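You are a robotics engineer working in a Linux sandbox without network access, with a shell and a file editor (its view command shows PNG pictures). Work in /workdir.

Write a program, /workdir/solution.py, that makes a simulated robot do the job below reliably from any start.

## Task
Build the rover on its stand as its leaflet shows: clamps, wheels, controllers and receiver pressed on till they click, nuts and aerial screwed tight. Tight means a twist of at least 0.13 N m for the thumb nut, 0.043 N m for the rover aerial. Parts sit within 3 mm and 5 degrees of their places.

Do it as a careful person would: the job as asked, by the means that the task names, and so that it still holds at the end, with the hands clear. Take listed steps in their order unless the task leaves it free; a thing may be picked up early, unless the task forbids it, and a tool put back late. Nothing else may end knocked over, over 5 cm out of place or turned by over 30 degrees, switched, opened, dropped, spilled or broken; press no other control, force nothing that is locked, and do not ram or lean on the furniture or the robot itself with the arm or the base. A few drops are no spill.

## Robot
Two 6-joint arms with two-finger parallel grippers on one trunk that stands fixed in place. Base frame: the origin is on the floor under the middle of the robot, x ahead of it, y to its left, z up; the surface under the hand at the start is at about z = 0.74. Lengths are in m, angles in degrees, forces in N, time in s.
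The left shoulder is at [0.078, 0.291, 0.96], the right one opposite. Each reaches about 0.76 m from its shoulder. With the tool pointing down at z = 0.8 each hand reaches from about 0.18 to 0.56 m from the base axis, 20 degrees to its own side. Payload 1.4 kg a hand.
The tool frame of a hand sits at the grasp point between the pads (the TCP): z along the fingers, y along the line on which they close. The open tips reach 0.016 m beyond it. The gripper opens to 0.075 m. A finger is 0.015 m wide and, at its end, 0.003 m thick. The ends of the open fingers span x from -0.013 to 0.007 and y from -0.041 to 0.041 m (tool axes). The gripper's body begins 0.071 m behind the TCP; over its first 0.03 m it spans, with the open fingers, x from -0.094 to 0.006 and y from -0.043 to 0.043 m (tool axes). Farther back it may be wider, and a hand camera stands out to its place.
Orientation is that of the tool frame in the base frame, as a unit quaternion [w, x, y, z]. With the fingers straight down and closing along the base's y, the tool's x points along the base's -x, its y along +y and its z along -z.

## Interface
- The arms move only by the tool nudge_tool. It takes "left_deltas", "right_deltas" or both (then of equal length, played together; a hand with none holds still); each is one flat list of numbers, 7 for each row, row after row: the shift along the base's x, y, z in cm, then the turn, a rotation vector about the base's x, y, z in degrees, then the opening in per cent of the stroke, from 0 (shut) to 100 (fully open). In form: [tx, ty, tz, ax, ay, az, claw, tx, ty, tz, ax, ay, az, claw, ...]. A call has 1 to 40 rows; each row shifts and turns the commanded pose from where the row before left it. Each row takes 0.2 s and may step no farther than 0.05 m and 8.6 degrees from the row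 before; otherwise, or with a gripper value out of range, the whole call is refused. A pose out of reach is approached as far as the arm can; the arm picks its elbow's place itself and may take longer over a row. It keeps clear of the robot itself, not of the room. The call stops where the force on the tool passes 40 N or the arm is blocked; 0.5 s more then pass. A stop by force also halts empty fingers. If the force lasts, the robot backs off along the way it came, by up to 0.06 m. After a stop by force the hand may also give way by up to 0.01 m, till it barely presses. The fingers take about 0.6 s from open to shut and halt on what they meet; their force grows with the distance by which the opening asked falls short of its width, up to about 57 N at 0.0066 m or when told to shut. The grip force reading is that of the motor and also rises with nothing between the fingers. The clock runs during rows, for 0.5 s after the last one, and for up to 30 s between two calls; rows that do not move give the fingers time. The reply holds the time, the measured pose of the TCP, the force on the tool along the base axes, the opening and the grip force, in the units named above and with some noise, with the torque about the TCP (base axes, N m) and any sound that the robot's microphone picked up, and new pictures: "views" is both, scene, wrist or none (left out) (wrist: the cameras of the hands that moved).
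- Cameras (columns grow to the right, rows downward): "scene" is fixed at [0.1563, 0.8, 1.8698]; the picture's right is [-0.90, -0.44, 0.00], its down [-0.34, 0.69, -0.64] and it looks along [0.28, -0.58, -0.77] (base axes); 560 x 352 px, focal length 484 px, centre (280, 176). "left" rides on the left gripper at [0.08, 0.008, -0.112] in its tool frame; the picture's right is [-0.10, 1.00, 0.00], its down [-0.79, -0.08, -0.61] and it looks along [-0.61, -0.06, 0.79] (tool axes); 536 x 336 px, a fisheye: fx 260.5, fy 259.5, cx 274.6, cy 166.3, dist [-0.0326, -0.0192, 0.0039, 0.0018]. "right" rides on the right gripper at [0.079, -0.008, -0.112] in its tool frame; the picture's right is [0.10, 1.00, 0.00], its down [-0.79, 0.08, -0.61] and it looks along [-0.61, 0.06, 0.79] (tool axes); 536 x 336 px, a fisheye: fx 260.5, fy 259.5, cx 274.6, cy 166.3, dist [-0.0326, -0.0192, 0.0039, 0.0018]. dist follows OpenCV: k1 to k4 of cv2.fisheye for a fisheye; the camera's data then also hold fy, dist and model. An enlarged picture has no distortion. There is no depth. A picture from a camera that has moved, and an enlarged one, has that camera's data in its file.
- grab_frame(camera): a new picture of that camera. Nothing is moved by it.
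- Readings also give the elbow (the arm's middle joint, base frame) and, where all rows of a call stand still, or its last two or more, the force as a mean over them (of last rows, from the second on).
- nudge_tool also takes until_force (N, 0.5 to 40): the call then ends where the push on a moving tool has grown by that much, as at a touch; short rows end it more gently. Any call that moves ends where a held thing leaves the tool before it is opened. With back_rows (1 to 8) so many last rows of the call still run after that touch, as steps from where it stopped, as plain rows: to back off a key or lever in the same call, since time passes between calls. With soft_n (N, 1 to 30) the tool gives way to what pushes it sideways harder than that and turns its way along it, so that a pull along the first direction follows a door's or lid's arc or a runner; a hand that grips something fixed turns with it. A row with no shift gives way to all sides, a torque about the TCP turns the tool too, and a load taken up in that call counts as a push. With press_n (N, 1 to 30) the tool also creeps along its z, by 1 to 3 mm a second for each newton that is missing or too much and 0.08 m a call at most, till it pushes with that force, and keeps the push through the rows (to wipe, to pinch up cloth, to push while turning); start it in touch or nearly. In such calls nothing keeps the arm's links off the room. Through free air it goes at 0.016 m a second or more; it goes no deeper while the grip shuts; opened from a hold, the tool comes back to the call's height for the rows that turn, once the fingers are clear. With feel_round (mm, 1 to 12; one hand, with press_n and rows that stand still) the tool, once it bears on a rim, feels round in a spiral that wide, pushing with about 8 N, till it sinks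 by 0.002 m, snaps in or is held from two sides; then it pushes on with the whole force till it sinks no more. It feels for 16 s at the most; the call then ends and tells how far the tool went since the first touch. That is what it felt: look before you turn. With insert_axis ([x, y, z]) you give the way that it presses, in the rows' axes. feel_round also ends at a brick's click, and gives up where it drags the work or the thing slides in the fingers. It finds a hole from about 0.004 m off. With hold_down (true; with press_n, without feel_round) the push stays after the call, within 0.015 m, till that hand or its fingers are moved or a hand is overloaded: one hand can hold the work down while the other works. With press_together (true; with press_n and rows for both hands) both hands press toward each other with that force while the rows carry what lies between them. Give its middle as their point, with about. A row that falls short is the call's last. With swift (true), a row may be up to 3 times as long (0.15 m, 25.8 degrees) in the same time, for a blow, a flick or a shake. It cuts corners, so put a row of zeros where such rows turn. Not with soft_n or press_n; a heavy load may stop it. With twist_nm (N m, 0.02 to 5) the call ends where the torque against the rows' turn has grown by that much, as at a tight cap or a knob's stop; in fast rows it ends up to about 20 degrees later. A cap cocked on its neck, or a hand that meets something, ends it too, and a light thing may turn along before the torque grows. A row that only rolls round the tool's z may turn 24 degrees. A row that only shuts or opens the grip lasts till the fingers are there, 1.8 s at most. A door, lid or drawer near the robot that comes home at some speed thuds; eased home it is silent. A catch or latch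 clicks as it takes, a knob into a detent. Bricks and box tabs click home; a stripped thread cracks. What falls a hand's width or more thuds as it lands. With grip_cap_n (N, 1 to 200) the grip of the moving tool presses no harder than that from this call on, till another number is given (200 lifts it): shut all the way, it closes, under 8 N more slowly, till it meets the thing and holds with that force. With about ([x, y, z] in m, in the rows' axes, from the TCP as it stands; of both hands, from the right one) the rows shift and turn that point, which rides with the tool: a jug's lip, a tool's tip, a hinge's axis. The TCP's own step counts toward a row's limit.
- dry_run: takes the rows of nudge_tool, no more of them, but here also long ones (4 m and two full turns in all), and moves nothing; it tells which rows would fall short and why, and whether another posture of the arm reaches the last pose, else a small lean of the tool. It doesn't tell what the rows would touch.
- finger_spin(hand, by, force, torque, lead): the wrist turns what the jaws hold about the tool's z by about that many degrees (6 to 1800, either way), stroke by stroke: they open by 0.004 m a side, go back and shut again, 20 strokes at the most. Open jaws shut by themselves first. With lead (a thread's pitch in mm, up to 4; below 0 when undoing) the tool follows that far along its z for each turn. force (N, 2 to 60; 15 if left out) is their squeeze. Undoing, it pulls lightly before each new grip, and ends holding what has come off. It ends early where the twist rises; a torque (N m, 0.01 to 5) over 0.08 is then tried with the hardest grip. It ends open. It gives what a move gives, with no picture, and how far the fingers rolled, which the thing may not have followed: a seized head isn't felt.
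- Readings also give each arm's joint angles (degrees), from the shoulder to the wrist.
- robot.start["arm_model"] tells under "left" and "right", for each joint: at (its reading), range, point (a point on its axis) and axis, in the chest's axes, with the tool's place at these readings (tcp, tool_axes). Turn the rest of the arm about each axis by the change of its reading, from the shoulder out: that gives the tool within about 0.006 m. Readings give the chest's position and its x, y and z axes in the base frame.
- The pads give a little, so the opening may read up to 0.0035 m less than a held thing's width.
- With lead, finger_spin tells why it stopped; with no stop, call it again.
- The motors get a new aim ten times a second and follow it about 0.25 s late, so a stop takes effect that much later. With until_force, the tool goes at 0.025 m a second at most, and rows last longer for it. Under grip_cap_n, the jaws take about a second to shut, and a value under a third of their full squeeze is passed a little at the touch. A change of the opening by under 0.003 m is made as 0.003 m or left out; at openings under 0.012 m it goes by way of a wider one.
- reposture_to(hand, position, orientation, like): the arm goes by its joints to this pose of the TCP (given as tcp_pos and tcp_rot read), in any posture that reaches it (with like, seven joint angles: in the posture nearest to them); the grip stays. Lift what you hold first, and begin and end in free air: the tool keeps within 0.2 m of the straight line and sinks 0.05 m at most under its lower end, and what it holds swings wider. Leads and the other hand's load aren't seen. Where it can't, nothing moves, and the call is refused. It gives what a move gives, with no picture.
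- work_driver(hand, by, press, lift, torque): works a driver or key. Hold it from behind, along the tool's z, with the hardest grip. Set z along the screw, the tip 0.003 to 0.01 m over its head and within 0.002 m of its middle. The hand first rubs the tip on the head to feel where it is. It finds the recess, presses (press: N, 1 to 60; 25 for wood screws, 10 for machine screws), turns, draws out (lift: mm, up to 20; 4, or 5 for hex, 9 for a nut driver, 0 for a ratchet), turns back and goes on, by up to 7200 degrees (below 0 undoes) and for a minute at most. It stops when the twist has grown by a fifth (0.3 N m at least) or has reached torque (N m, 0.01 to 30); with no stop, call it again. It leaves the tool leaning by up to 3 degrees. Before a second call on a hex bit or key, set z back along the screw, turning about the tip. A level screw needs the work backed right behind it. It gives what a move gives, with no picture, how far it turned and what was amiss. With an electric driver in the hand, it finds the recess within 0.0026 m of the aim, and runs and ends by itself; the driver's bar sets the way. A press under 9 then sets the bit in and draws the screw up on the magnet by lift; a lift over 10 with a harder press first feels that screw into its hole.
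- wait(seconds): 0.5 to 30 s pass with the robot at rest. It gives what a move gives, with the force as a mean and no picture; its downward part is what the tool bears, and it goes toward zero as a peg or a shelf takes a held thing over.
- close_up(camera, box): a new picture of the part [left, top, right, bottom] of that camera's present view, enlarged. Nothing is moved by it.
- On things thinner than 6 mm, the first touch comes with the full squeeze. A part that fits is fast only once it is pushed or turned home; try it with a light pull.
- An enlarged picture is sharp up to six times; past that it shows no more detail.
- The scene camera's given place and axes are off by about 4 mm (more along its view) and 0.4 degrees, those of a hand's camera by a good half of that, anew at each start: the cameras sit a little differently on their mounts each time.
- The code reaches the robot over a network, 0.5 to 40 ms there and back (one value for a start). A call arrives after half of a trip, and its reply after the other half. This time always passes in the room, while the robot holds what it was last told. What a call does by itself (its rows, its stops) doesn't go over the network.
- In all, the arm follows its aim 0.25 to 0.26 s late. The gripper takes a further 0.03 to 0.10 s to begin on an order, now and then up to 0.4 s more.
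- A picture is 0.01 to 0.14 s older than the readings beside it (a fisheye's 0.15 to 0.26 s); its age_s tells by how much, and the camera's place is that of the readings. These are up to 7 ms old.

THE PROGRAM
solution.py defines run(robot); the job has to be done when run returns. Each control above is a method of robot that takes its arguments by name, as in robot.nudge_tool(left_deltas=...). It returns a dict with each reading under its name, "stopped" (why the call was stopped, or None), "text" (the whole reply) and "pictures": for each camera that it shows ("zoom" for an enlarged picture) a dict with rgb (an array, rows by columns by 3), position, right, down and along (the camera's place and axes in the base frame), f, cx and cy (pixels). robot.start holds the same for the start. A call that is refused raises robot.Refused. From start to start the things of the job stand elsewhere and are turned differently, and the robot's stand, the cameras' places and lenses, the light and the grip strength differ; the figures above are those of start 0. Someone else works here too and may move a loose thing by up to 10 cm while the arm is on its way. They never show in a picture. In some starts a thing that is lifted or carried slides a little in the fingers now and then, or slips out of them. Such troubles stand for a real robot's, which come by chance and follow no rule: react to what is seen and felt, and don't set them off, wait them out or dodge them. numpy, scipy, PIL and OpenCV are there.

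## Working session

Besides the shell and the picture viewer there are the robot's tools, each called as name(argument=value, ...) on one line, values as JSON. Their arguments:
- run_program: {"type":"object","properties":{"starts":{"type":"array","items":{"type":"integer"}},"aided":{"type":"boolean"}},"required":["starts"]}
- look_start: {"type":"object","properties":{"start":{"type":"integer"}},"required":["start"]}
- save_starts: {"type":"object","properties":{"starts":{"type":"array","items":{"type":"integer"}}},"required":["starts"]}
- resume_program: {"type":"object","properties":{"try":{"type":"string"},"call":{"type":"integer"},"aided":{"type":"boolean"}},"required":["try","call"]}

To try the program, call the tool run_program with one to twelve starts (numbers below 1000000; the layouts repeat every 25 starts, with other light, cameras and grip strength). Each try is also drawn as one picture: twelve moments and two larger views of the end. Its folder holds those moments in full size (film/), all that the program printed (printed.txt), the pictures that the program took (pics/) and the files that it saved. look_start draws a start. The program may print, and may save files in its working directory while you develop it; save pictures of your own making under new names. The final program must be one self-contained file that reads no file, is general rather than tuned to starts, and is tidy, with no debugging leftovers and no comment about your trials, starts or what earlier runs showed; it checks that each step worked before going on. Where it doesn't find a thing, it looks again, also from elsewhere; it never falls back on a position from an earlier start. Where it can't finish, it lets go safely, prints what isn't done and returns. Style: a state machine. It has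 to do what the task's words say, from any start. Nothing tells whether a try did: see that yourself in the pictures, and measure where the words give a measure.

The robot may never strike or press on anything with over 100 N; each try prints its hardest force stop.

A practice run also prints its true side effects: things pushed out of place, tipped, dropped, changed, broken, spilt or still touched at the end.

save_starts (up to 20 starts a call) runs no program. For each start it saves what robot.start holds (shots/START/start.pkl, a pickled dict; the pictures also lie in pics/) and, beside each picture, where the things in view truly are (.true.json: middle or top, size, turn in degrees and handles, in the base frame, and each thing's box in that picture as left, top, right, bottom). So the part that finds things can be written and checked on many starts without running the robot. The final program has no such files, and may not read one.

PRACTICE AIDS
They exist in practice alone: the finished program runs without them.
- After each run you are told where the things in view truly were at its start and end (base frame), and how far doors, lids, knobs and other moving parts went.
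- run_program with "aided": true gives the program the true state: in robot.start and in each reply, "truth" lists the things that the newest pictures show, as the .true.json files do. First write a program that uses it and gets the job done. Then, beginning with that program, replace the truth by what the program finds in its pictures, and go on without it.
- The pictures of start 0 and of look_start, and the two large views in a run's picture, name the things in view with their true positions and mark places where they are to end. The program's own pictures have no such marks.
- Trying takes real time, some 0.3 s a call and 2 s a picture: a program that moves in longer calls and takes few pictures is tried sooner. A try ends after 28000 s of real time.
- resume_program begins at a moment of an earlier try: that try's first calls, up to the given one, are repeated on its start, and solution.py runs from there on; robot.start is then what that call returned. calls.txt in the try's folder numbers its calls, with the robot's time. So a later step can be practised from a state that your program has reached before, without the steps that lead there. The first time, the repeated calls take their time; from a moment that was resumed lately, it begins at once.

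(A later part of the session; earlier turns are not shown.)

```bash
cd /workdir; ls; wc -l src/*; cat src/i_machine.py
```

```text
dev
pics
runs
shots
solution.py
src
start0
      0 src/__pycache__
    179 src/a_geometry.py
    129 src/b_models.py
    295 src/c_vision.py
    290 src/d_arms.py
    177 src/e_world.py
    347 src/f_plan.py
    310 src/g_job.py
    523 src/h_skills.py
    223 src/i_machine.py
   2473 total
from h_skills import *  #dev


# ---------------------------------------------------------------- the state machine

MOST_STATES_A_STEP = 60
MOST_SETBACKS_A_STEP = 8
MOST_FASTENINGS = 4
FASTENABLE = {'screw': (4.5, 90), 'click': (2.8, 6.5)}  # how far aside (mm) and aslant a part may sit to be fastened


class Builder(Handler):
    """Each state is a method that does one stage of the work and returns the name of the next state."""

    def __init__(self, robot):
        super().__init__(robot)
        self.state, self.ready, self.visits, self.tidied = 'survey', False, 0, []
        self.seat = self.carry = self.fitting = self.watcher = self.chosen = self.last_seen = None
        self.fastenings = self.searches = self.setbacks = 0

    def run(self):
        while self.state != 'end':
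            self.visits += 1
            if self.visits > MOST_STATES_A_STEP or self.setbacks > MOST_SETBACKS_A_STEP:
                self.state = 'finish'
            say('STATE', self.state, self.seat and self.seats.index(self.seat), self.seat and self.seat.name); checkpoint(self, self.state)  #dev
            try:
                self.state = getattr(self, 'do_' + self.state)()
            except (Trouble, self.robot.Refused) as trouble:
                say('TROUBLE', trouble)  #dev
                print(f'Setback: {trouble}')
                self.setbacks += 1
                self.state = 'recover'
        undone = [seat.name for seat in self.seats if not seat.done]
        print('Not done: ' + ', '.join(undone) if undone else 'The rover is built.')

    def forget(self, thing):
        """Has a part looked for anew, along with the rack or holder that it stood in."""
        gone = [t for t in self.things if t is thing or thing.home and t.parent is None and thing.home in (t, t.home)]
        self.things = [t for t in self.things if t not in gone]
        self.last_seen, self.chosen = thing.pose[:3, 3], None
        return 'search'

    def do_survey(self):
        self.look_from_above()
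        if not self.frame:
            self.look_from_above()
        return 'calibrate' if self.frame else 'finish'

    def do_calibrate(self):
        for arm in self.arms:
            if len(arm.calibration.sights) < 4 and self.calibrate(arm) < 4 and self.calibrate(arm) < 2:
                return 'finish'
        self.sweep(KINDS)
        self.ready = True
        return 'tidy'

    def do_tidy(self):
        """While the chassis is bare, parts are dragged clear that could not be reached later."""
        self.visits = self.searches = self.setbacks = 0
        parts = [t for t in self.things if t.name in GRIPS and t.rest is not None and not t.home]
        for thing in sorted(parts, key=lambda t: stretch(t.pose[:3, 3])):
            if self.tidied.count(thing.name) < 8 and self.awkward(thing):
                self.tidied.append(thing.name)
                self.chosen = thing
                return 'drag'
        return 'choose'

    def do_choose(self):
        self.seat = next((seat for seat in self.seats if not seat.done), None)
        self.visits = self.fastenings = self.searches = self.setbacks = 0
        self.chosen = None
        for arm in self.arms:
            arm.tried = []
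        return 'plan' if self.seat else 'finish'

    def do_search(self):
        names = [self.seat.name] if self.seat else self.missing()
        if self.last_seen is not None:
            self.look_round(self.last_seen)
        self.last_seen, self.searches = None, self.searches + 1
        if self.searches % 2 == 0:
            self.sweep(names)
        if {*names, *CONTENTS} & set(self.missing()):
            self.look_from_above()
        self.sweep(names)
        return 'plan' if not self.seat or self.loose(self.seat.name) else 'finish'

    def do_plan(self):
        if not self.seat:
            return 'tidy'
        parts = self.loose(self.seat.name)
        if not parts:
            return 'search'
        this_side = [t for t in parts if (t.pose - self.chassis.pose)[1, 3] * self.seat.way[1] > 0]
        choices = [[self.chosen] if self.chosen else [], this_side, parts]
        self.carry = next(filter(None, (self.route(choice, self.seat) for choice in choices if choice)), None)
        if not self.carry:
            self.chosen = min(parts, key=lambda t: stretch(t.pose[:3, 3]))
            lying = all(t.rest is not None and not t.home for t in parts)
            if lying and any(target.can_take(self.arms) for target in self.targets(self.seat)):
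                return 'drag'
            return self.forget(self.chosen) if self.searches < 2 else 'finish'
        thing, inspected = self.carry.take.thing, self.carry.take.thing is self.chosen
        say('   ROUTE', self.carry.arm.hand, self.carry.take.width / MM, 'staged' if self.carry.staged else '', self.carry.cost, thing.pose[:3, 3] / MM)  #dev
        self.chosen = thing
        return 'take' if inspected and thing.spread < 3 else 'inspect'

    def do_inspect(self):
        return 'plan' if self.inspect(self.chosen, self.carry) else self.forget(self.chosen)

    def do_drag(self):
        if self.chosen.spread > 3:
            return 'plan' if self.inspect(self.chosen) else self.forget(self.chosen)
        self.drag(self.chosen)
        return self.forget(self.chosen)

    def do_take(self):
        if not self.take(self.carry.arm, self.carry.take):
            return self.forget(self.chosen)
        return 'stage' if self.carry.staged else 'fit'

    def do_stage(self):
        self.lay_down(self.carry.arm, self.carry.leave)
        self.chosen.home, self.chosen.rest = None, KINDS[self.chosen.name].rests[0]
        return 'plan'

    def do_fit(self):
        arm, seat = self.carry.arm, self.seat
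        self.fitting = fitting = Fitting(arm, seat, self.carry.leave.part, self.base_of(seat).pose)
        arm.clicked = False
        self.insert(fitting)
        if seat.name == 'wheel':
            arm.sag = arm.sag * (1, 0, 1) - MM * fitting.way
        seat.thing, seat.fast, self.watcher, self.fitting = arm.load, arm.clicked or seat.finish == 'rest', arm, None
        arm.tried = []
        self.let_go(arm, self.carry.leave.opening, self.chassis)
        return 'check'

    def do_check(self):
        seat, thing = self.seat, self.seat.thing
        misfit = self.misfit(seat, self.watcher)
        most_aside, most_lean = FASTENABLE.get(seat.finish, (10, 90))
        if not misfit or misfit[1] > min(most_aside, 3.5) or not seat.fast and (self.fastenings or misfit[2] > most_lean):
            misfit = self.second_look(seat) or misfit
        locked, spent = seat.fast and seat.finish != 'rest', self.fastenings == MOST_FASTENINGS
        if not misfit and not locked:
            seat.thing = None
            return self.forget(thing)
        proud, aside, lean = misfit or (0, 0, 0)
        slack = 1.8 if locked or seat.fast and spent else 1 if seat.fast else 0.7 * spent
        if max(abs(proud) / 2.4, aside / 2.6, lean / 4.5) < slack:
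            return 'accept'
        if proud < 18 and (locked or aside < most_aside and lean < most_lean) and not spent:
            return 'fasten'
        if locked:
            return 'finish'
        thing.put(thing.pose)
        thing.home, thing.rest, seat.thing, self.chosen, self.fastenings = None, None, None, thing, 0
        return 'plan'

    def do_accept(self):
        seat = self.seat
        if not seat.fast:
            print(f'The {seat.name} is in its place, but it was not felt or heard to go home.')
        seat.thing.put(self.base_of(seat).pose @ seat.home, self.chassis)
        seat.done = True
        self.frame += [seat.thing] if seat.name == 'deck' else []
        return 'choose'

    def do_fasten(self):
        seat = self.seat
        self.fastenings += 1
        if seat.finish == 'screw':
            self.watcher, seat.fast = self.screw(seat)
        elif seat.finish == 'squeeze' and self.fastenings != 3:
            self.watcher = self.squeeze(seat)
        else:
            self.watcher = self.poke(seat, (2, 4) if seat.finish == 'rest' else PRESSES)
        seat.fast |= seat.finish != 'screw' and self.watcher.clicked
        return 'check'

    def do_recover(self):
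        """Frees the hands: a part that is still held goes back to where it was taken, or to its staging place."""
        if not self.ready:
            return 'survey'
        arm, fitting, self.fitting = self.carry and self.carry.arm, self.fitting, None
        if arm and arm.load:
            thing = arm.load
            arm.send([], 3)
            if arm.width < 0.55 * self.carry.take.width:
                thing.put(thing.pose)
                arm.load, thing.home = None, None
                self.back_off()
                return self.forget(thing)
            if fitting and fitting.height() < self.seat.rim + 0.004:
                arm.line(nudged(arm.pose, fitting.way * (self.seat.rim + 0.006 - fitting.height())), 0.005)
            if self.carry.staged:
                return 'stage'
            self.lay_down(arm, self.carry.take)
        else:
            self.back_off()
        return 'check' if self.seat and self.seat.thing else 'plan'

    def back_off(self):
        for arm in self.arms:
            if arm.pose[2, 3] < TABLE + 0.12 and not arm.load:
                arm.open_to(min(arm.width + 0.008, STROKE))
                arm.line(nudged(arm.pose, HOVER * way_out(arm.pose)), 0.008, 2)

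    def do_finish(self):
        """Lays down what is still held and takes the hands clear."""
        for arm in self.arms * 3:
            with contextlib.suppress(Trouble, self.robot.Refused):
                if arm.load:
                    self.lay_down(arm, self.carry.leave if self.carry.staged else self.carry.take)
                self.back_off()
                self.park(arm)
        return 'end'


def run(robot):
    Builder(robot).run()wc: src/__pycache__: Is a directory
```

```bash
cd /workdir; cat src/g_job.py
```

```text
from f_plan import *  #dev


# ---------------------------------------------------------------- the job

WALL_BESIDE_CHASSIS = 0.61
PARK = np.array([0, -50, 110, 85, 90, 0.0])
STANCES = ((25, 0, 0), (25, 0, 70), (35, 35, 30), (55, 0, 0), (40, 0, 0, 0.22), (35, -35, -30), (25, 0, -70), (10, 0, 0))
SEARCH_ORDER = (('chassis',), ('rack',), ('holder', 'deck', 'battery'),
                ('clamp', 'motor', 'nut', 'controller', 'receiver', 'wheel', 'aerial'))
SWEEP = [(x, y) for i, y in enumerate((-0.09, -0.27, -0.45, 0.09, 0.27, 0.45)) for x in (0.38, 0.55, 0.72)[::(-1) ** i]]
THREADS = {'nut': SimpleNamespace(length=4.6, pitch=0.8, tight=0.13, grip=50),
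           'aerial': SimpleNamespace(length=3.5, pitch=0.8, tight=0.043, grip=28)}


class Seat:
    """A part's place on its base. The part comes from the side way, can first touch at the height rim (mm), is in
    its seat below the height inside, and is then left to rest, pressed till it clicks, poked or squeezed home, or
    screwed down."""

    def __init__(self, name, base, home, rim, inside, finish='rest', way=(0, 0, 1), poses=None):
        self.name, self.base, self.home, self.poses = name, base, home, poses or [home]
        self.rim, self.inside, self.finish, self.way = rim * MM, inside * MM, finish, np.array(way, float)
        self.sway = ((0,), (0,))
        self.thing, self.fast, self.done = None, False, False


def motor_seat(x, side):
    """A motor comes down a little too far out, to pass the socket, and then moves in, to pass the wall."""
    seat = Seat('motor', 'chassis', shift(x, side * 35.4, 10) @ pose(rz(90 * side) @ ry(90)), SOCKET_TOP, 2.5)
    seat.sway = ((16.5, 18.5), (-0.6, 1.4))
    return seat


def clamp_seat(x):
    """A clamp is held with a finger under it, so it is left with its peg half in, leaning away from the hand."""
    poses = [shift(x, 0, SOCKET_TOP - 3.8) @ pose(ry(10) @ rx(side)) @ shift(z=12) @ CROSS for side in (-4, 4)]
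    return Seat('clamp', 'chassis', shift(x, 0, SOCKET_TOP) @ CROSS, 5, 0.9, 'poke', poses=poses)


def wheel_seat(x, side):
    """A wheel is slid onto its shaft with a finger behind it, for which there is room only a little short of home."""
    home = shift(x, side * 63, 10) @ pose(rz(90 - 90 * side) @ rx(-90))
    return Seat('wheel', 'chassis', home, 10, 3.5, 'squeeze', (0, side, 0), [shift(y=2 * side) @ home])


def screw_seat(name, x, foot, top):
    """A threaded part is left where its thread begins."""
    start = foot + THREADS[name].length
    return Seat(name, 'deck', shift(x, 0, foot), top - start, (top - start) / 2, 'screw', poses=[shift(x, 0, start)])


def leaflet():
    """The steps in the leaflet's order; within a step, the far places come first."""
    corners = list(itertools.product((AXLE, -AXLE), (1, -1)))
    return [*[motor_seat(x, s) for x, s in corners], clamp_seat(AXLE), clamp_seat(-AXLE),
            *[wheel_seat(x, s) for x, s in corners],
            Seat('battery', 'chassis', np.eye(4), 5.4, 2.7),
            Seat('deck', 'chassis', shift(z=POST_TOP), STUD_TOP - POST_TOP, 3),
            *[screw_seat('nut', x, DECK_FLOOR, STUD_TOP - POST_TOP) for x in (POST, -POST)],
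            *[Seat('controller', 'deck', shift(x, 0, DECK_FLOOR + 1) @ CROSS, 3.3, 3, 'click') for x in (CONTROLLER_X, -CONTROLLER_X)],
            Seat('receiver', 'deck', shift(RECEIVER_X, 0, DECK_FLOOR + 1) @ CROSS, 3.3, 3, 'click'),
            screw_seat('aerial', MAST, MAST_FOOT, MAST_TOP)]


class Workbench:
    """The two arms and what is known of the things before them, with the basic moves and looks."""

    def __init__(self, robot):
        self.robot, self.arms = robot, [Arm(hand, robot) for hand in SIDE]
        self.arms[0].other, self.arms[1].other = self.arms[::-1]
        self.things, self.frame, self.seats = [], [], leaflet()

    @property
    def chassis(self):
        return self.frame[0]

    def loose(self, name):
        return [t for t in self.things if t.name == name and t.parent is None]

    def missing(self):
        return [name for name in KINDS if sum(t.name == name for t in self.things) < KINDS[name].count]

    def points(self, without=None):
        return np.vstack([move(t.pose, SURFACES[t.name]) for t in self.things if t is not without and t.parent not in self.arms])

    def later_points(self, thing):
        """What will stand round a part by its turn: all that does now, and the parts fitted earlier with their ways in."""
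        earlier = itertools.takewhile(lambda seat: seat.name != thing.name, self.seats)
        return np.vstack([self.points(thing)] + [
            move(self.chassis.pose @ nudged(seat.home, d * seat.way), SURFACES[seat.name])
            for seat in earlier if seat.base == 'chassis' and not seat.done for d in (0, 0.02 * (1 - seat.way[2]))])

    def bodies(self, view, *without):
        """All that may hide something in a view."""
        back = inv(view.pose)
        near = [t for t in self.things if t not in without
                and view.inside(view.pixel(move(back @ t.pose, SURFACES[t.name][::5])), -10).any()]
        hands = []
        if hasattr(view, 'arm'):
            other = view.arm.other
            hands = [(fingers(round(view.width, 4)), view.tool), (fingers(round(other.width, 4)), back @ other.pose)]
        return [(t.solids, back @ t.pose) for t in near] + hands

    # ------------------------------------------------------------ moving

    def travel(self, arm, M, still=1):
        """Goes to M by the joints, with the other arm out of the way."""
        self.park(arm.other)
        self.swing(arm, M, still)

    def park(self, arm):
        if np.abs(inverse(arm.hand, arm.aim) - PARK).max() > 15:
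            self.swing(arm, arm.at(PARK), 0)

    def swing(self, arm, M, still):
        """Keeps hand and load off the wall and high enough over all that stands on the table, with the elbow bent."""
        shape = hand_shape(STROKE)[2]
        if arm.load:
            shape = np.vstack([shape, move(arm.load.local, SURFACES[arm.load.name][::10])])
        ceiling = max(TABLE + HEADROOM, self.points()[:, 2].max() + 0.02 if self.things else 0)
        start, end = arm.q, arm.joints(M)
        path = []
        for q in np.linspace(start, end, int(np.abs(end - start).max() / 6) + 2):
            P = arm.at(q)
            P = nudged(P, (0, max(0, -arm.wall_gap(P)), max(0, ceiling - move(P, shape)[:, 2].min())))
            path.append(arm.at(np.clip(arm.joints(P, min(q[2], ELBOW_STEADY)), LOW, HIGH)))
        arm.sag, arm.adrift = arm.sag / 2, arm.adrift or arm.rows > MOST_ROWS
        arm.follow(path + [M], still)

    def viewpoint(self, arm, target, lean, side=0.0, roll=0.0, distance=0.11):
        """A tool pose that shows the target, leaned as asked or as much more as the arm's reach needs."""
        for more in range(0, 60, 5):
            R = tool_axes(heading(target - shoulder(arm.hand)), lean + more, side) @ rz(roll)
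            M = pose(R, target - distance * R[:, 2])
            M[2, 3] += max(0, TABLE + HEADROOM - move(M, hand_shape(STROKE)[2])[:, 2].min())
            if arm.room(M) > 4:
                return M
        return None

    def openness(self, arm, M, points, without=None):
        """The share of the points that nothing hides from the hand's camera at the tool pose M."""
        back = inv(M @ arm.mount)
        points = move(back, points)
        bodies = [(t.solids, back @ t.pose) for t in self.things if t is not without and t.parent not in self.arms]
        return np.mean(cast(bodies, points / points[:, 2:])[0] > points[:, 2] - 2 * MM)

    def viewpoints(self, points, without=None, distance=0.11):
        """The arms and tool poses that show the points, best first."""
        found, target = [], points.mean(0)
        for arm, (side, roll) in itertools.product(self.arms, ((0, 0), (0, 90), (0, -90), (30, 0), (-30, 0))):
            M = self.viewpoint(arm, target, 20, side, roll, distance)
            if M is not None:
                cost = np.linalg.norm(target - shoulder(arm.hand)) + (abs(roll) + abs(side)) / 600 + arm.strain(M, 90)
                found.append((self.openness(arm, M, points, without) - cost, arm, M))
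        return [f[1:] for f in sorted(found, key=lambda f: -f[0])]

    # ------------------------------------------------------------ looking

    def sight_chassis(self, view, tries=12):
        """The chassis's pose as a hand's view shows it, or None. The arm's calibration learns from the sight."""
        calibration, known = view.arm.calibration, self.chassis.pose
        solids = self.chassis.solids + [s.moved(t.local) for t in self.frame[1:] for s in t.solids]
        guess, others = inv(view.pose) @ known, self.bodies(view, *self.frame)
        covariance = 2 * calibration.doubt(view, known)
        fit = locate(view, solids, guess, covariance + doubt([0.1] * 3 + [0.4] * 3), others, tries)
        if fit.found < 0.6:
            fit = max(fit, locate(view, solids, guess, covariance + doubt([0.7] * 3 + [3] * 3), others, 60), key=Fit.merit)
        trace('chassis', view, fit, solids, others, guess)  #dev
        if fit.found < 0.45:
            return None
        calibration.add(view, known, fit)
        view.pose = calibration.camera(view)
        return view.pose @ fit.pose

    def measure_camera(self, arm):
        """Finds how the camera sits on the hand from how it sees the fingers."""
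        arm.open_to(0.03)
        view = arm.look(move(arm.pose, np.array([0, 0, -0.005])), 0.04)
        solids = fingers(round(view.width, 4), 'grey')
        fit = locate(view, solids, view.tool, doubt([0.2, 0.2, 0.2, 2, 2, 4], inv(view.tool)))
        trace('fingers', view, fit, solids, (), view.tool)  #dev
        arm.open_to(STROKE, 3)
        if fit.found > 0.4:
            tip = np.array([0, 0, 0.01])
            arm.calibration.camera_shift = tip - move(inv(view.tool) @ fit.pose, tip)

    def calibrate(self, arm):
        """Looks at the chassis from many sides; returns how often it was found."""
        target = move(self.chassis.pose, np.array([0, 0, 0.01]))
        seen = 0
        for stance in STANCES:
            M = self.viewpoint(arm, target, *stance)
            if M is not None:
                self.travel(arm, M, 2)
                if not arm.calibration.sights:
                    self.measure_camera(arm)
                seen += self.sight_chassis(arm.look(target, 0.125), 150 if seen < 3 else 40) is not None
        return seen

    def add(self, thing, view):
        """Notes a thing with what it holds. The wheels stand in their racks as they will sit on that side of the rover."""
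        self.things.append(thing)
        say('   found', thing.name, thing.pose[:3, 3] / MM, thing.merit)  #dev
        if thing.name == 'chassis':
            thing.put(pose(rz(heading(thing.pose[:, 0])), (*thing.pose[:2, 3], TABLE + STAND)))
            self.frame = [thing]
            for arm in self.arms:
                arm.wall = thing.pose[1, 3] - WALL_BESIDE_CHASSIS
        seen = inv(view.pose) @ thing.pose
        for name, M in sorted(CONTENTS.get(thing.name, []), key=lambda held: -paint_match(view, MODELS[held[0]], seen @ held[1], ())):
            turn = 180 if name == 'wheel' and thing.pose[1, 3] < self.chassis.pose[1, 3] else 0
            part = Thing(name, thing.pose @ M @ pose(ry(turn)), rest=pose(M[:3, :3], UP * M[2, 3]))
            part.home, part.evidence = thing, part.evidence + 1.5
            self.things = [t for t in self.things if t not in self.loose(name) or not overlap(t, part)]
            self.things += [part] if name in self.missing() else []

    def discover(self, view):
        """Notes all missing things that a view shows."""
        for names in SEARCH_ORDER:
            if self.frame or 'chassis' in names:
                for thing in detect(view, [n for n in names if n in self.missing()], self.things, self.bodies(view)):
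                    self.add(thing, view)

    def look_from_above(self):
        for arm in self.arms:
            self.park(arm)
        view = overview(self.robot)
        keep(f'overview{len(self.things) or ""}', (view.rgb, view.f, view.centre, view.pose))  #dev
        self.discover(view)

    def look_round(self, point, radius=0.06):
        """Looks for missing things round a point on the table, with a hand's camera."""
        point = np.r_[point[:2], TABLE + 0.008]
        ring = np.array([point + r * radius * rz(a)[:, 0] for r in (0.3, 1) for a in range(0, 360, 30)])
        for arm, M in self.viewpoints(ring, distance=0.18)[:1]:
            arm.claw = 100.0
            self.travel(arm, M, 2)
            view = arm.look(point, 0.17)
            trace('round', view, Fit(inv(view.pose) @ self.chassis.pose), self.chassis.solids[:2], (), inv(view.pose) @ self.chassis.pose)  #dev
            self.discover(view)

    def sweep(self, names):
        """Looks over the whole table, patch by patch, until none of these kinds is missing."""
        for x, y in SWEEP:
            if set(names) & set(self.missing()):
                self.look_round((x, self.chassis.pose[1, 3] + y))

    # ------------------------------------------------------------ planning

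    def staging_places(self, thing):
        """Poses on free parts of the table where a part can be laid down to be taken anew."""
        shape, around = SURFACES[thing.name][::7], cKDTree(self.points(thing)[:, :2])
        sort, middle, places = KINDS[thing.name], self.chassis.pose[1, 3], []
        for yaw in range(0, 20 if thing.name in THREADS else sort.period, 20):
            spots = [pose(rz(yaw), (x, middle + y, TABLE)) @ sort.rests[0]
                     for x in np.arange(0.32, 0.57, 0.04) for y in np.arange(-0.42, 0.33, 0.04)]
            places += [M for M in spots if around.query(move(M, shape)[:, :2], distance_upper_bound=0.022)[0].min() > 1]
        return places[::1 + len(places) // 250]

    def base_of(self, seat):
        return next(t for t in self.frame if t.name == seat.base)

    def targets(self, seat):
        M, around = self.base_of(seat).pose, self.points(seat.thing)
        return [Station(seat.name, M @ P, around, M[:3, :3] @ seat.way, turning=seat.finish == 'screw') for P in seat.poses]

    def sources(self, things, skews, around=None):
        """The stations of loose parts; at a skew, the shutting fingers are left to turn the part by that much."""
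        return [Station(t.name, t.pose @ level(t.pose) @ pose(rz(skew)) @ inv(level(t.pose)),
                        self.points(t) if around is None else around, thing=t, skewed=skew != 0)
                for t in things for skew in skews if not (skew and t.home)]

    def awkward(self, thing):
        """Whether a loose part will be out of reach by its turn, or in the way before it."""
        later = self.later_points(thing)
        if cKDTree(later[len(self.points(thing)):]).query(move(thing.pose, SURFACES[thing.name]))[0].min() < 4 * MM:
            return True
        return not any(station.can_take(self.arms) for station in self.sources([thing], (0, -15, 15), later))

    def by_stage(self, sources, targets):
        """The best carry of a part to a staging place from which it can go to one of the targets."""
        thing, found = sources[0].thing, []
        around = self.points(thing)
        stages = [Station(thing.name, P, around, UP) for P in self.staging_places(thing)]
        costs = [hope(self.arms, sources, [s]) + hope(self.arms, [s], targets) for s in stages]
        for i in np.argsort(costs)[:min(np.isfinite(costs).sum(), 12)]:
            first = best_carry(self.arms, sources, [stages[i]])
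            second = first and best_carry(self.arms, [Station(thing.name, stages[i].pose, around)], targets)
            if second:
                first.cost, first.staged = first.cost + second.cost, True
                found.append(first)
            if len(found) == 4:
                break
        return cheapest(found)

    def route(self, things, seat):
        """The next carry toward a seat: straight there if one grip suits both ends, else to a staging place."""
        targets = self.targets(seat)
        for skews in ((0,), (-15, 15), (-30, 30)):
            sources = [s for s in self.sources(things, skews) if s.can_take(self.arms)]
            direct = [s for s in sources if s.thing.rest is not None]
            best = best_carry(self.arms, direct, targets) if direct else None
            if best and best.cost < 4:
                return best
            for source in sorted(sources, key=lambda s: min(s.strain(arm).min() for arm in self.arms)):
                best = cheapest([best, self.by_stage([source], targets)])
                if best:
                    return best
        return None
```

```bash
cd /workdir; cat src/f_plan.py
```

```text
from e_world import *  #dev


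# ---------------------------------------------------------------- grips and where the hand fits

PAD = np.array([0, 0, 11 * MM])
LEANS = range(-30, 56, 5)
HOVER, HEADROOM = 0.045, 0.095
FIRST_TURN = 45
FINGERTIP = np.array([(x, y, 16) for x in (-5.6, 6) for y in (-2.8, 2.8)]) * MM
FINGER_FACE = np.array([(x, 0, z) for z in np.arange(-5, 16.1) for x in np.linspace(6, np.interp(z, (-5.5, 16), (-22, -5.6)), 7)]) * MM


def pinches(sites, width, leans=LEANS, cost=0.0, yaws=(0, 180)):
    """Ways to pinch a lying part. A site has the closing line as its y, and its origin where the fingertips end."""
    found = []
    for site, lean, yaw in itertools.product(sites, leans, yaws):
        R, a = tool_axes(yaw, lean), np.radians(abs(lean))
        M = site @ pose(R, UP * (5 * np.cos(a) + 6 * np.sin(a)) * MM - R @ PAD)
        found.append(SimpleNamespace(pose=M, width=width * MM, cost=cost + abs(lean - 15) / 100))
    return found


def about_x(height, angle):
    return shift(z=height) @ pose(rx(angle))


def shaft_pinches():
    """Pinches of a motor's shaft, each as near to the collar as the outline of the fingers allows."""
    grips = pinches([about_x(9.9, roll) @ shift(z=-5.5) for roll in range(-40, 50, 10)], 5, range(-30, 31, 10))
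    for grip in grips:
        x, y, z = move(grip.pose, FINGER_FACE).T / MM
        grip.pose = shift(20.3 - x[np.hypot(y, z - 9.9) < 4].min()) @ grip.pose
    return grips


CROSS = pose(rz(90))
GRIPS = {
    'motor': shaft_pinches()
    + pinches([about_x(9.9, roll) @ shift(-13, 0, -3) for roll in range(-30, 31, 10)], 20, range(-30, 51, 10), 0.5)
    + pinches([shift(-8, 0, 5) @ CROSS], 41.1, cost=1),
    'clamp': pinches([shift(x, -4.4, 2.5) for x in (-32, -26, -16, 16, 26, 32)], 8.8, range(-35, 51, 5)),
    'wheel': pinches([shift(x, 0, 36) for x in (-8, 0, 8)], 19.8),
    'battery': pinches([shift(0, 0, 8)], 35) + pinches([shift(x, 0, 8) for x in (-22, 22)], 35, cost=1)
    + pinches([shift(0, 0, 8) @ CROSS], 70.3, cost=2),
    'deck': pinches([shift(0, 0, 1.8)], 52) + pinches([shift(x, 0, 1.8) for x in (-30, 30)], 52, cost=0.5)
    + pinches([shift(x, 0, 1.8) for x in (-65, 65)], 52, cost=1.5),
    'nut': pinches([shift(z=5.5)], 19.8, yaws=(0,)),
    'controller': pinches([shift(z=10.3) @ CROSS], 26.9) + pinches([shift(z=10.3)], 19.6, cost=0.3),
    'receiver': pinches([shift(z=6.5) @ CROSS], 34.2) + pinches([shift(z=6.5)], 22, cost=0.3),
    'aerial': pinches([shift(z=15)], 12.6, yaws=(0,)) + pinches([shift(-2.5, 0, 12)], 12.6, range(35, 56, 5), 2, (0,)),
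}
TURNS = {'motor': 4, 'clamp': 2, 'battery': 2, 'controller': 2, 'nut': 24, 'aerial': 24}


@functools.lru_cache
def likenesses(name):
    """The turns of a part that leave it looking the same."""
    n = TURNS.get(name, 1)
    return np.array([pose(rz(360 * k / n)) for k in range(n)])


@functools.lru_cache
def grip_poses(name):
    """The tool's pose in the part's frame, for each likeness and grip."""
    return likenesses(name)[:, None] @ inv(KINDS[name].rests[0]) @ np.array([grip.pose for grip in GRIPS[name]])


def way_out(T):
    """The direction in which open fingers come to and leave the tool pose T."""
    d = UP - T[..., 2:3, 1] * T[..., :3, 1] - 0.2 * T[..., :3, 2]
    return d / np.linalg.norm(d, axis=-1, keepdims=True)


@functools.lru_cache(64)
def hand_shape(width):
    """The hand's faces and corners; its body counts as some millimetres larger than it is."""
    solids = fingers(width) + PALM
    extra = np.array([0, 0.5, 2] * 2 + [4] * len(PALM)) * MM
    return (np.vstack([s.normals for s in solids]), np.concatenate([s.offsets + e for s, e in zip(solids, extra)]),
            np.vstack([s.corners for s in solids]), np.repeat(extra, 8))


def distances(T, width, points):
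    """How far the hand keeps from each of the points; 1 for those well beside or before it."""
    normals, offsets, corners, _ = hand_shape(round(width, 3))
    local, found = move(inv(T), points), np.ones(len(points))
    near = (np.abs(local[:, 1]) < corners[:, 1].max() + 0.008) & (local[:, 2] < 0.024)
    found[near] = (local[near] @ normals.T - offsets).reshape(near.sum(), len(offsets) // 6, 6).max(2).min(1)
    return found


def clearance(T, width, points, table=TABLE):
    """How far the hand keeps from the points and from the table."""
    _, _, corners, extra = hand_shape(round(width, 3))
    return distances(T, width, points).min(initial=(move(T, corners)[:, 2] - extra).min() - table)


def wrist_clear(arm, T, points):
    frames = links(arm.hand, inverse(arm.hand, T))
    joints = np.array([move(frames[2], np.array([-ELBOW_STEP, 0, FORE - 0.06])), frames[3][:3, 3], frames[4][:3, 3]])
    low = joints[joints[:, 2] < points[:, 2].max(initial=0) + 0.047]
    return joints[:, 2].min() > TABLE + 0.047 and all(np.linalg.norm(points - j, axis=1).min() > 0.047 for j in low)


class Station:
    """A part's pose, where it is to be taken or left (along way_in), with what stands round it. Rates the grips there."""

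    def __init__(self, name, M, around, way_in=None, thing=None, skewed=False, turning=False):
        self.name, self.pose, self.around, self.way_in, self.thing, self.turning = name, M, around, way_in, thing, turning
        self.tools, self.own, self.known = M @ grip_poses(name), move(thing.pose if thing else M, SURFACES[name]), {}
        self.table = min(TABLE, self.own[:, 2].min())
        self.slacks = ((3, 0), (1.5, 0.3)) if way_in is not None else ((14, 1), (9, 1.3)) if skewed else ((7, 0), (4, 0.3), (2.5, 0.8))

    def strain(self, arm):
        """For each likeness and grip, the arm's strain; where it cannot get there, it is infinite."""
        if arm not in self.known:
            T = self.tools
            room = np.minimum(arm.room(T), arm.room(nudged(T, HOVER * way_out(T))) + 1)
            lowest = (T[..., 2, :3] @ hand_shape(0.01)[2].T - hand_shape(0.01)[3]).min(-1) + T[..., 2, 3]
            cost = np.where((room > 1) & (lowest > self.table), arm.strain(T, room), np.inf)
            self.known[arm] = np.maximum(cost, np.roll(cost, FIRST_TURN // 15, 0)) if self.turning else cost
        return self.known[arm]

    def space(self, v, g):
        """The widest opening that there is room for, and the cost of how tight it is; or None."""
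        if (v, g) not in self.known:
            T, width = self.tools[v, g], GRIPS[self.name][g].width
            around = self.around[np.abs(self.around - T[:3, 3] + 0.09 * T[:3, 2]).max(1) < 0.15]
            points, self.known[v, g] = np.vstack([around, self.own]), None
            shut = [(nudged(T, d * (UP if self.way_in is None else self.way_in)), width, around) for d in (0, 0.012)]
            for slack, cost in self.slacks:
                opening, least = min(width + 2 * slack * MM, STROKE), 2.5 * MM
                for trial in shut + [(nudged(T, d * way_out(T)), opening, points) for d in (0, 0.01, 0.025, HOVER)]:
                    least = min(least, clearance(*trial, self.table)) if least > 0.6 * MM else least
                if least > 0.6 * MM:
                    self.known[v, g] = opening, cost + 0.5 * (2.5 - least / MM)
                    break
        return self.known[v, g]

    def hold(self, arm, g):
        """The best way for the arm to have grip g here, or None."""
        strain = self.strain(arm)[:, g]
        for v in np.argsort(strain)[:min(np.isfinite(strain).sum(), 10)]:
            if self.space(v, g) and wrist_clear(arm, self.tools[v, g], self.around):
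                opening, cost = self.space(v, g)
                return SimpleNamespace(thing=self.thing, tool=self.tools[v, g], part=self.pose @ likenesses(self.name)[v],
                                       width=GRIPS[self.name][g].width, opening=opening, cost=cost + strain[v])
        return None

    def can_take(self, arms):
        return any(self.hold(arm, g) for arm in arms for g in np.argsort(self.strain(arm).min(0)))


def cheapest(options):
    return min((option for option in options if option), key=lambda option: option.cost, default=None)


def hopes(arms, sources, targets):
    """For each way to pair them, the least that each grip can cost, going by the arms' reach alone."""
    own = np.array([grip.cost for grip in GRIPS[sources[0].name]])
    return [(own + source.strain(arm).min(0) + target.strain(arm).min(0), arm, source, target)
            for arm, source, target in itertools.product(arms, sources, targets)]


def hope(arms, sources, targets):
    return min(costs.min() for costs, *_ in hopes(arms, sources, targets))


def best_carry(arms, sources, targets):
    """The best way for one arm to carry a part from one of the sources to one of the targets, or None."""
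    options = [(cost, g, *pair) for costs, *pair in hopes(arms, sources, targets) for g, cost in enumerate(costs)]
    best = None
    for least, g, arm, source, target in sorted(options, key=lambda option: option[0]):
        if least >= (best.cost - 0.1 if best else np.inf):
            break
        leave = target.hold(arm, g)
        take = leave and source.hold(arm, g)
        if take:
            cost = GRIPS[source.name][g].cost + take.cost + leave.cost
            best = cheapest([best, SimpleNamespace(arm=arm, take=take, leave=leave, cost=cost, staged=False)])
    return best


POKES = np.array([pose(tool_axes(yaw, lean) @ rz(roll)) for yaw, lean, roll in itertools.product(
    range(-90, 91, 15), (0, 10, 20, 30, 40, 45, 50, 55, 60, 65, 70, 80), (0, -60, 60, -90, 90))])
WIGGLES = np.array([pose(turn_matrix(v)) for v in itertools.product((0, -1.5, 1.5), repeat=3)])


def fingertip_on(tools, point, push):
    """The tool poses, shifted so that the shut fingers touch the point with what is foremost along push."""
    tips = FINGERTIP @ tools[:, :3, :3].transpose(0, 2, 1)
    touching = np.exp((tips @ push - (tips @ push).max(1, keepdims=True)) / (0.4 * MM))[..., None]
    return nudged(tools, point - tools[:, :3, 3] - (tips * touching).sum(1) / touching.sum(1))


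def pokes(arms, point, push, around, force, margin=2.5 * MM):
    """The arms and poses in which shut fingers can press on a point along the direction push, best first."""
    tools = fingertip_on(POKES[POKES[:, :3, 2] @ push > 0.3], point, push)
    around, found = around[np.linalg.norm(around - point, axis=1) < 0.32], []
    for arm in arms:
        rooms = np.minimum(arm.room(tools), arm.room(nudged(tools, -0.025 * push)))
        for T, room in zip(tools[rooms > 2], rooms[rooms > 2]):
            pushed, excess = arm.straightest(T, push, point, force) if force > 5 else (push, 0)
            slant = np.linalg.norm(np.cross(pushed, push)) / force
            found.append((arm.strain(T, room) + 1 - T[:3, 2] @ push + 0.3 * abs(T[2, 1]) + 2 * slant + 3 * excess, arm, T))
    for _, arm, T in sorted(found, key=lambda f: f[0]):
        if all(clearance(nudged(T, -d * push), 0.0, around) > margin for d in (0, 0.012, 0.025)) and wrist_clear(arm, T, around):
            yield arm, T


def vice(hub, yaw, lean, tilt, aside):
    """A grip with one finger on the inside of the chassis's wall, that far aside from a wheel's axis, and the other on
    the wheel, whose outer face is at hub. Returns the tool's pose on the chassis, the width, and how far off the axis it presses."""
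    side, R = np.sign(hub[1]), tool_axes(yaw, lean, tilt)
    outward, face = side * R[:, 1], FINGER_FACE @ R.T
    place = np.array([hub[0] + aside, 0, 9 * MM]) - (face[-4, 0], 0, face[:, 2].min())
    place[1] = side * (WALL_INSIDE * MM - (side * face[face[:, 2] + place[2] < WALL_TOP * MM, 1]).max())
    widths = (hub[1] - place[1] - face[:, 1]) / outward[1]
    off_axis = np.linalg.norm((place + face + widths[:, None] * outward - hub)[:, ::2], axis=1)
    width = widths[off_axis < max(24 * MM, off_axis.min() + MM)].max()
    return pose(R, place + outward * width / 2), width, off_axis[np.abs(widths - width) < 0.2 * MM].min()


def vices(arms, base, hub, around):
    """The arms, tool poses and openings with which the fingers can squeeze a wheel home against the wall, best first."""
    found = []
    for yaw, lean, tilt, aside in itertools.product((-24, -18, -12, 12, 18, 24), range(-20, 51, 10), (-3, 0, 3, 6), range(15, 31, 3)):
        side = np.sign(hub[1])
        T, width, off_axis = vice(hub, yaw, lean, side * tilt, side * np.sign(yaw) * aside * MM)
        for arm in arms:
            room = arm.room(np.array([base @ T, nudged(base @ T, HOVER * way_out(base @ T))])).min()
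            if room > 1 and off_axis < 14 * MM:
                found.append((arm.strain(base @ T, room) + off_axis / (4 * MM) + abs(yaw) / 40, arm, base @ T, width + 5 * MM))
    around = around[np.linalg.norm(around - move(base, hub), axis=1) < 0.3]
    for errors in ((-2.5 * MM, 2.5 * MM), (0,)):
        for _, arm, T, opening in sorted(found, key=lambda f: f[0]):
            trials = (nudged(T, d * way_out(T) + error * base[:3, 0]) for d in (0, 0.01, 0.025) for error in errors)
            if all(clearance(M, opening, around) > 1.2 * MM - abs(errors[0]) / 3 for M in trials) and wrist_clear(arm, T, around):
                yield arm, T, opening


def glide(arm, T, points, around, least):
    """Tool poses that keep the fingertip on each of the points in turn, turning a little where hand or joints
    would run short of room; or None."""
    path = []
    for point in points:
        tools = fingertip_on(WIGGLES @ T, point, -UP)
        near = around[distances(tools[0], 0.0, around) < 0.012]
        ease = np.minimum([clearance(M, 0.0, near) / MM for M in tools], np.minimum(2 * arm.room(tools) - 5, 3))
        if ease.max() < least:
            return None
        T = tools[ease.argmax()]
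        path.append(T)
    return path


def longest_run(free):
    """The longest run of true entries, counted downward round a ring."""
    count, best = len(free), []
    for first in range(count):
        run = list(itertools.takewhile(lambda v: free[v], ((first - k) % count for k in range(count))))
        best = max(best, run, key=len)
    return best


def best_arc(arms, station):
    """An arm and its tool poses along the longest clockwise turn of a part on its stud, if it can with a well bent elbow."""
    best = (None, [])
    for elbow in (ELBOW_STEADY + 5, ELBOW_STEADY - 8, 0):
        options = [(longest_run((station.strain(arm)[:, g] < 1.1) & (arm.joints(station.tools[:, g])[:, 2] > elbow)), arm, g)
                   for arm in arms for g, grip in enumerate(GRIPS[station.name]) if grip.cost < 1]
        for run, arm, g in sorted(options, key=lambda option: -len(option[0])):
            if len(run) > len(best[1]):
                run = longest_run([v in run and bool(station.space(v, g)) and station.space(v, g)[1] < 0.8
                                   and wrist_clear(arm, station.tools[v, g], station.around) for v in range(len(station.tools))])
                best = max(best, (arm, station.tools[run, g]), key=lambda b: len(b[1]))
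        if len(best[1]) > 4:
            break
    return best


def depth_in(points, shape):
    """How far each of the points lies inside the outline that a shape has from above."""
    hull = cv2.convexHull((shape[:, :2] / MM).astype(np.float32))
    return np.array([cv2.pointPolygonTest(hull, (float(x), float(y)), True) for x, y in points[:, :2] / MM]) * MM


def top_spots(thing):
    """Some points, spread over a part's top, that a fingertip can rest on."""
    shape = move(thing.pose, SURFACES[thing.name])
    body = max(thing.solids, key=lambda s: np.ptp(s.corners, axis=0).prod() / len(s.corners) ** 0.5)
    corners = move(thing.pose, body.corners)
    spots = corners.mean(0) + np.array(list(itertools.product(range(-46, 47, 2), range(-46, 47, 2), [0]))) * MM
    spots, chosen = spots[depth_in(spots, corners) > 2.8 * MM], [corners.mean(0)]
    for _ in range(12):
        chosen.append(spots[cKDTree(chosen).query(spots)[0].argmax()])
    return np.array([(*p[:2], shape[np.linalg.norm((shape - p)[:, :2], axis=1) < 6 * MM, 2].max(initial=TABLE)) for p in chosen])


def drag_spots(thing, tops, angle):
    """Where a fingertip can move a part toward a heading, each with a cost and the force to bear down with: behind the
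    part and below its top, or else on its top, so far back that the table's friction cannot tip it."""
    shape, ahead = move(thing.pose, SURFACES[thing.name]), rz(angle)[:, 0]
    line = shape.mean(0) - np.arange(0, 0.11, MM)[:, None] * ahead
    behind = line[np.argmax(depth_in(line, shape) < -7 * MM)]
    away = np.linalg.norm((shape - behind)[:, :2], axis=1)
    top = shape[away < away.min() + 6 * MM, 2].max()
    found = [(cost, (*behind[:2], max(top - depth * MM, TABLE + 4 * MM)), 0.0) for depth, cost in ((9, 0), (5, 0.4))]
    firm = depth_in(tops + (tops[:, 2:] - TABLE) * ahead, shape[shape[:, 2] < TABLE + 0.008])
    return found + [(4 - 0.3 * min(firm[k] / MM, 9), tuple(tops[k]), 2.5) for k in np.argsort(-firm)[:6] if firm[k] > -3 * MM]


def best_drag(arms, thing, around, later):
    """An arm, the tool poses along which its shut fingers drag a part to a nearer or freer place, away from what
    stands round it now and later, and the force to bear down with; or None."""
    shape, tops = move(thing.pose, SURFACES[thing.name]), top_spots(thing)
    middle, present, future = shape.mean(0), cKDTree(around[:, :2]), cKDTree(later[:, :2])
    around = around[np.linalg.norm(around - middle, axis=1) < 0.35]
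    least, options = min(present.query(shape[::3, :2])[0].min() - 0.5 * MM, 5 * MM), []

    def badness(way):
        room = future.query(shape[::3, :2] + way[:2])[0].min()
        there, far = Station(thing.name, nudged(thing.pose, way), around), stretch(middle + way)
        strain = min(1 + far, *(there.strain(arm).min() for arm in arms))
        return strain + 30 * max(far - 0.58, 0) - 30 * min(room, 0.035) + 2 * np.linalg.norm(way)

    @functools.cache
    def starts(spot, tight):
        found = itertools.islice(pokes(arms, np.array(spot), -UP, around, 2, (-8 if tight else 2.5) * MM), 5)
        return [(arm, glide(arm, T, np.array([spot] * 6), around, -np.inf)[-1]) for arm, T in found]

    here = badness(np.zeros(3))
    for angle in range(0, 360, 15):
        spots = drag_spots(thing, tops, angle)
        for way in np.outer((0.03, 0.06, 0.09, 0.12), rz(angle)[:, 0]):
            free = all(present.query(shape[::3, :2] + k * way[:2])[0].min() > least for k in np.linspace(0.1, 1, 10))
            gain = here - badness(way)
            if free and within_reach(middle + 1.2 * way) and gain > -0.3:
                options += [(10 * (gain < 0.4) - gain + cost + 1.5 * tight, way, spot, force, tight)
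                            for cost, spot, force in spots for tight in (False, True)]
    for _, way, spot, force, tight in sorted(options, key=lambda option: option[0]):
        for arm, T in starts(spot, tight):
            path = glide(arm, T, np.linspace(spot, spot + way, int(np.linalg.norm(way) / 0.006) + 1), around, -2.5 if tight else 1.5)
            if path:
                return arm, np.array(path), force
    return None
```

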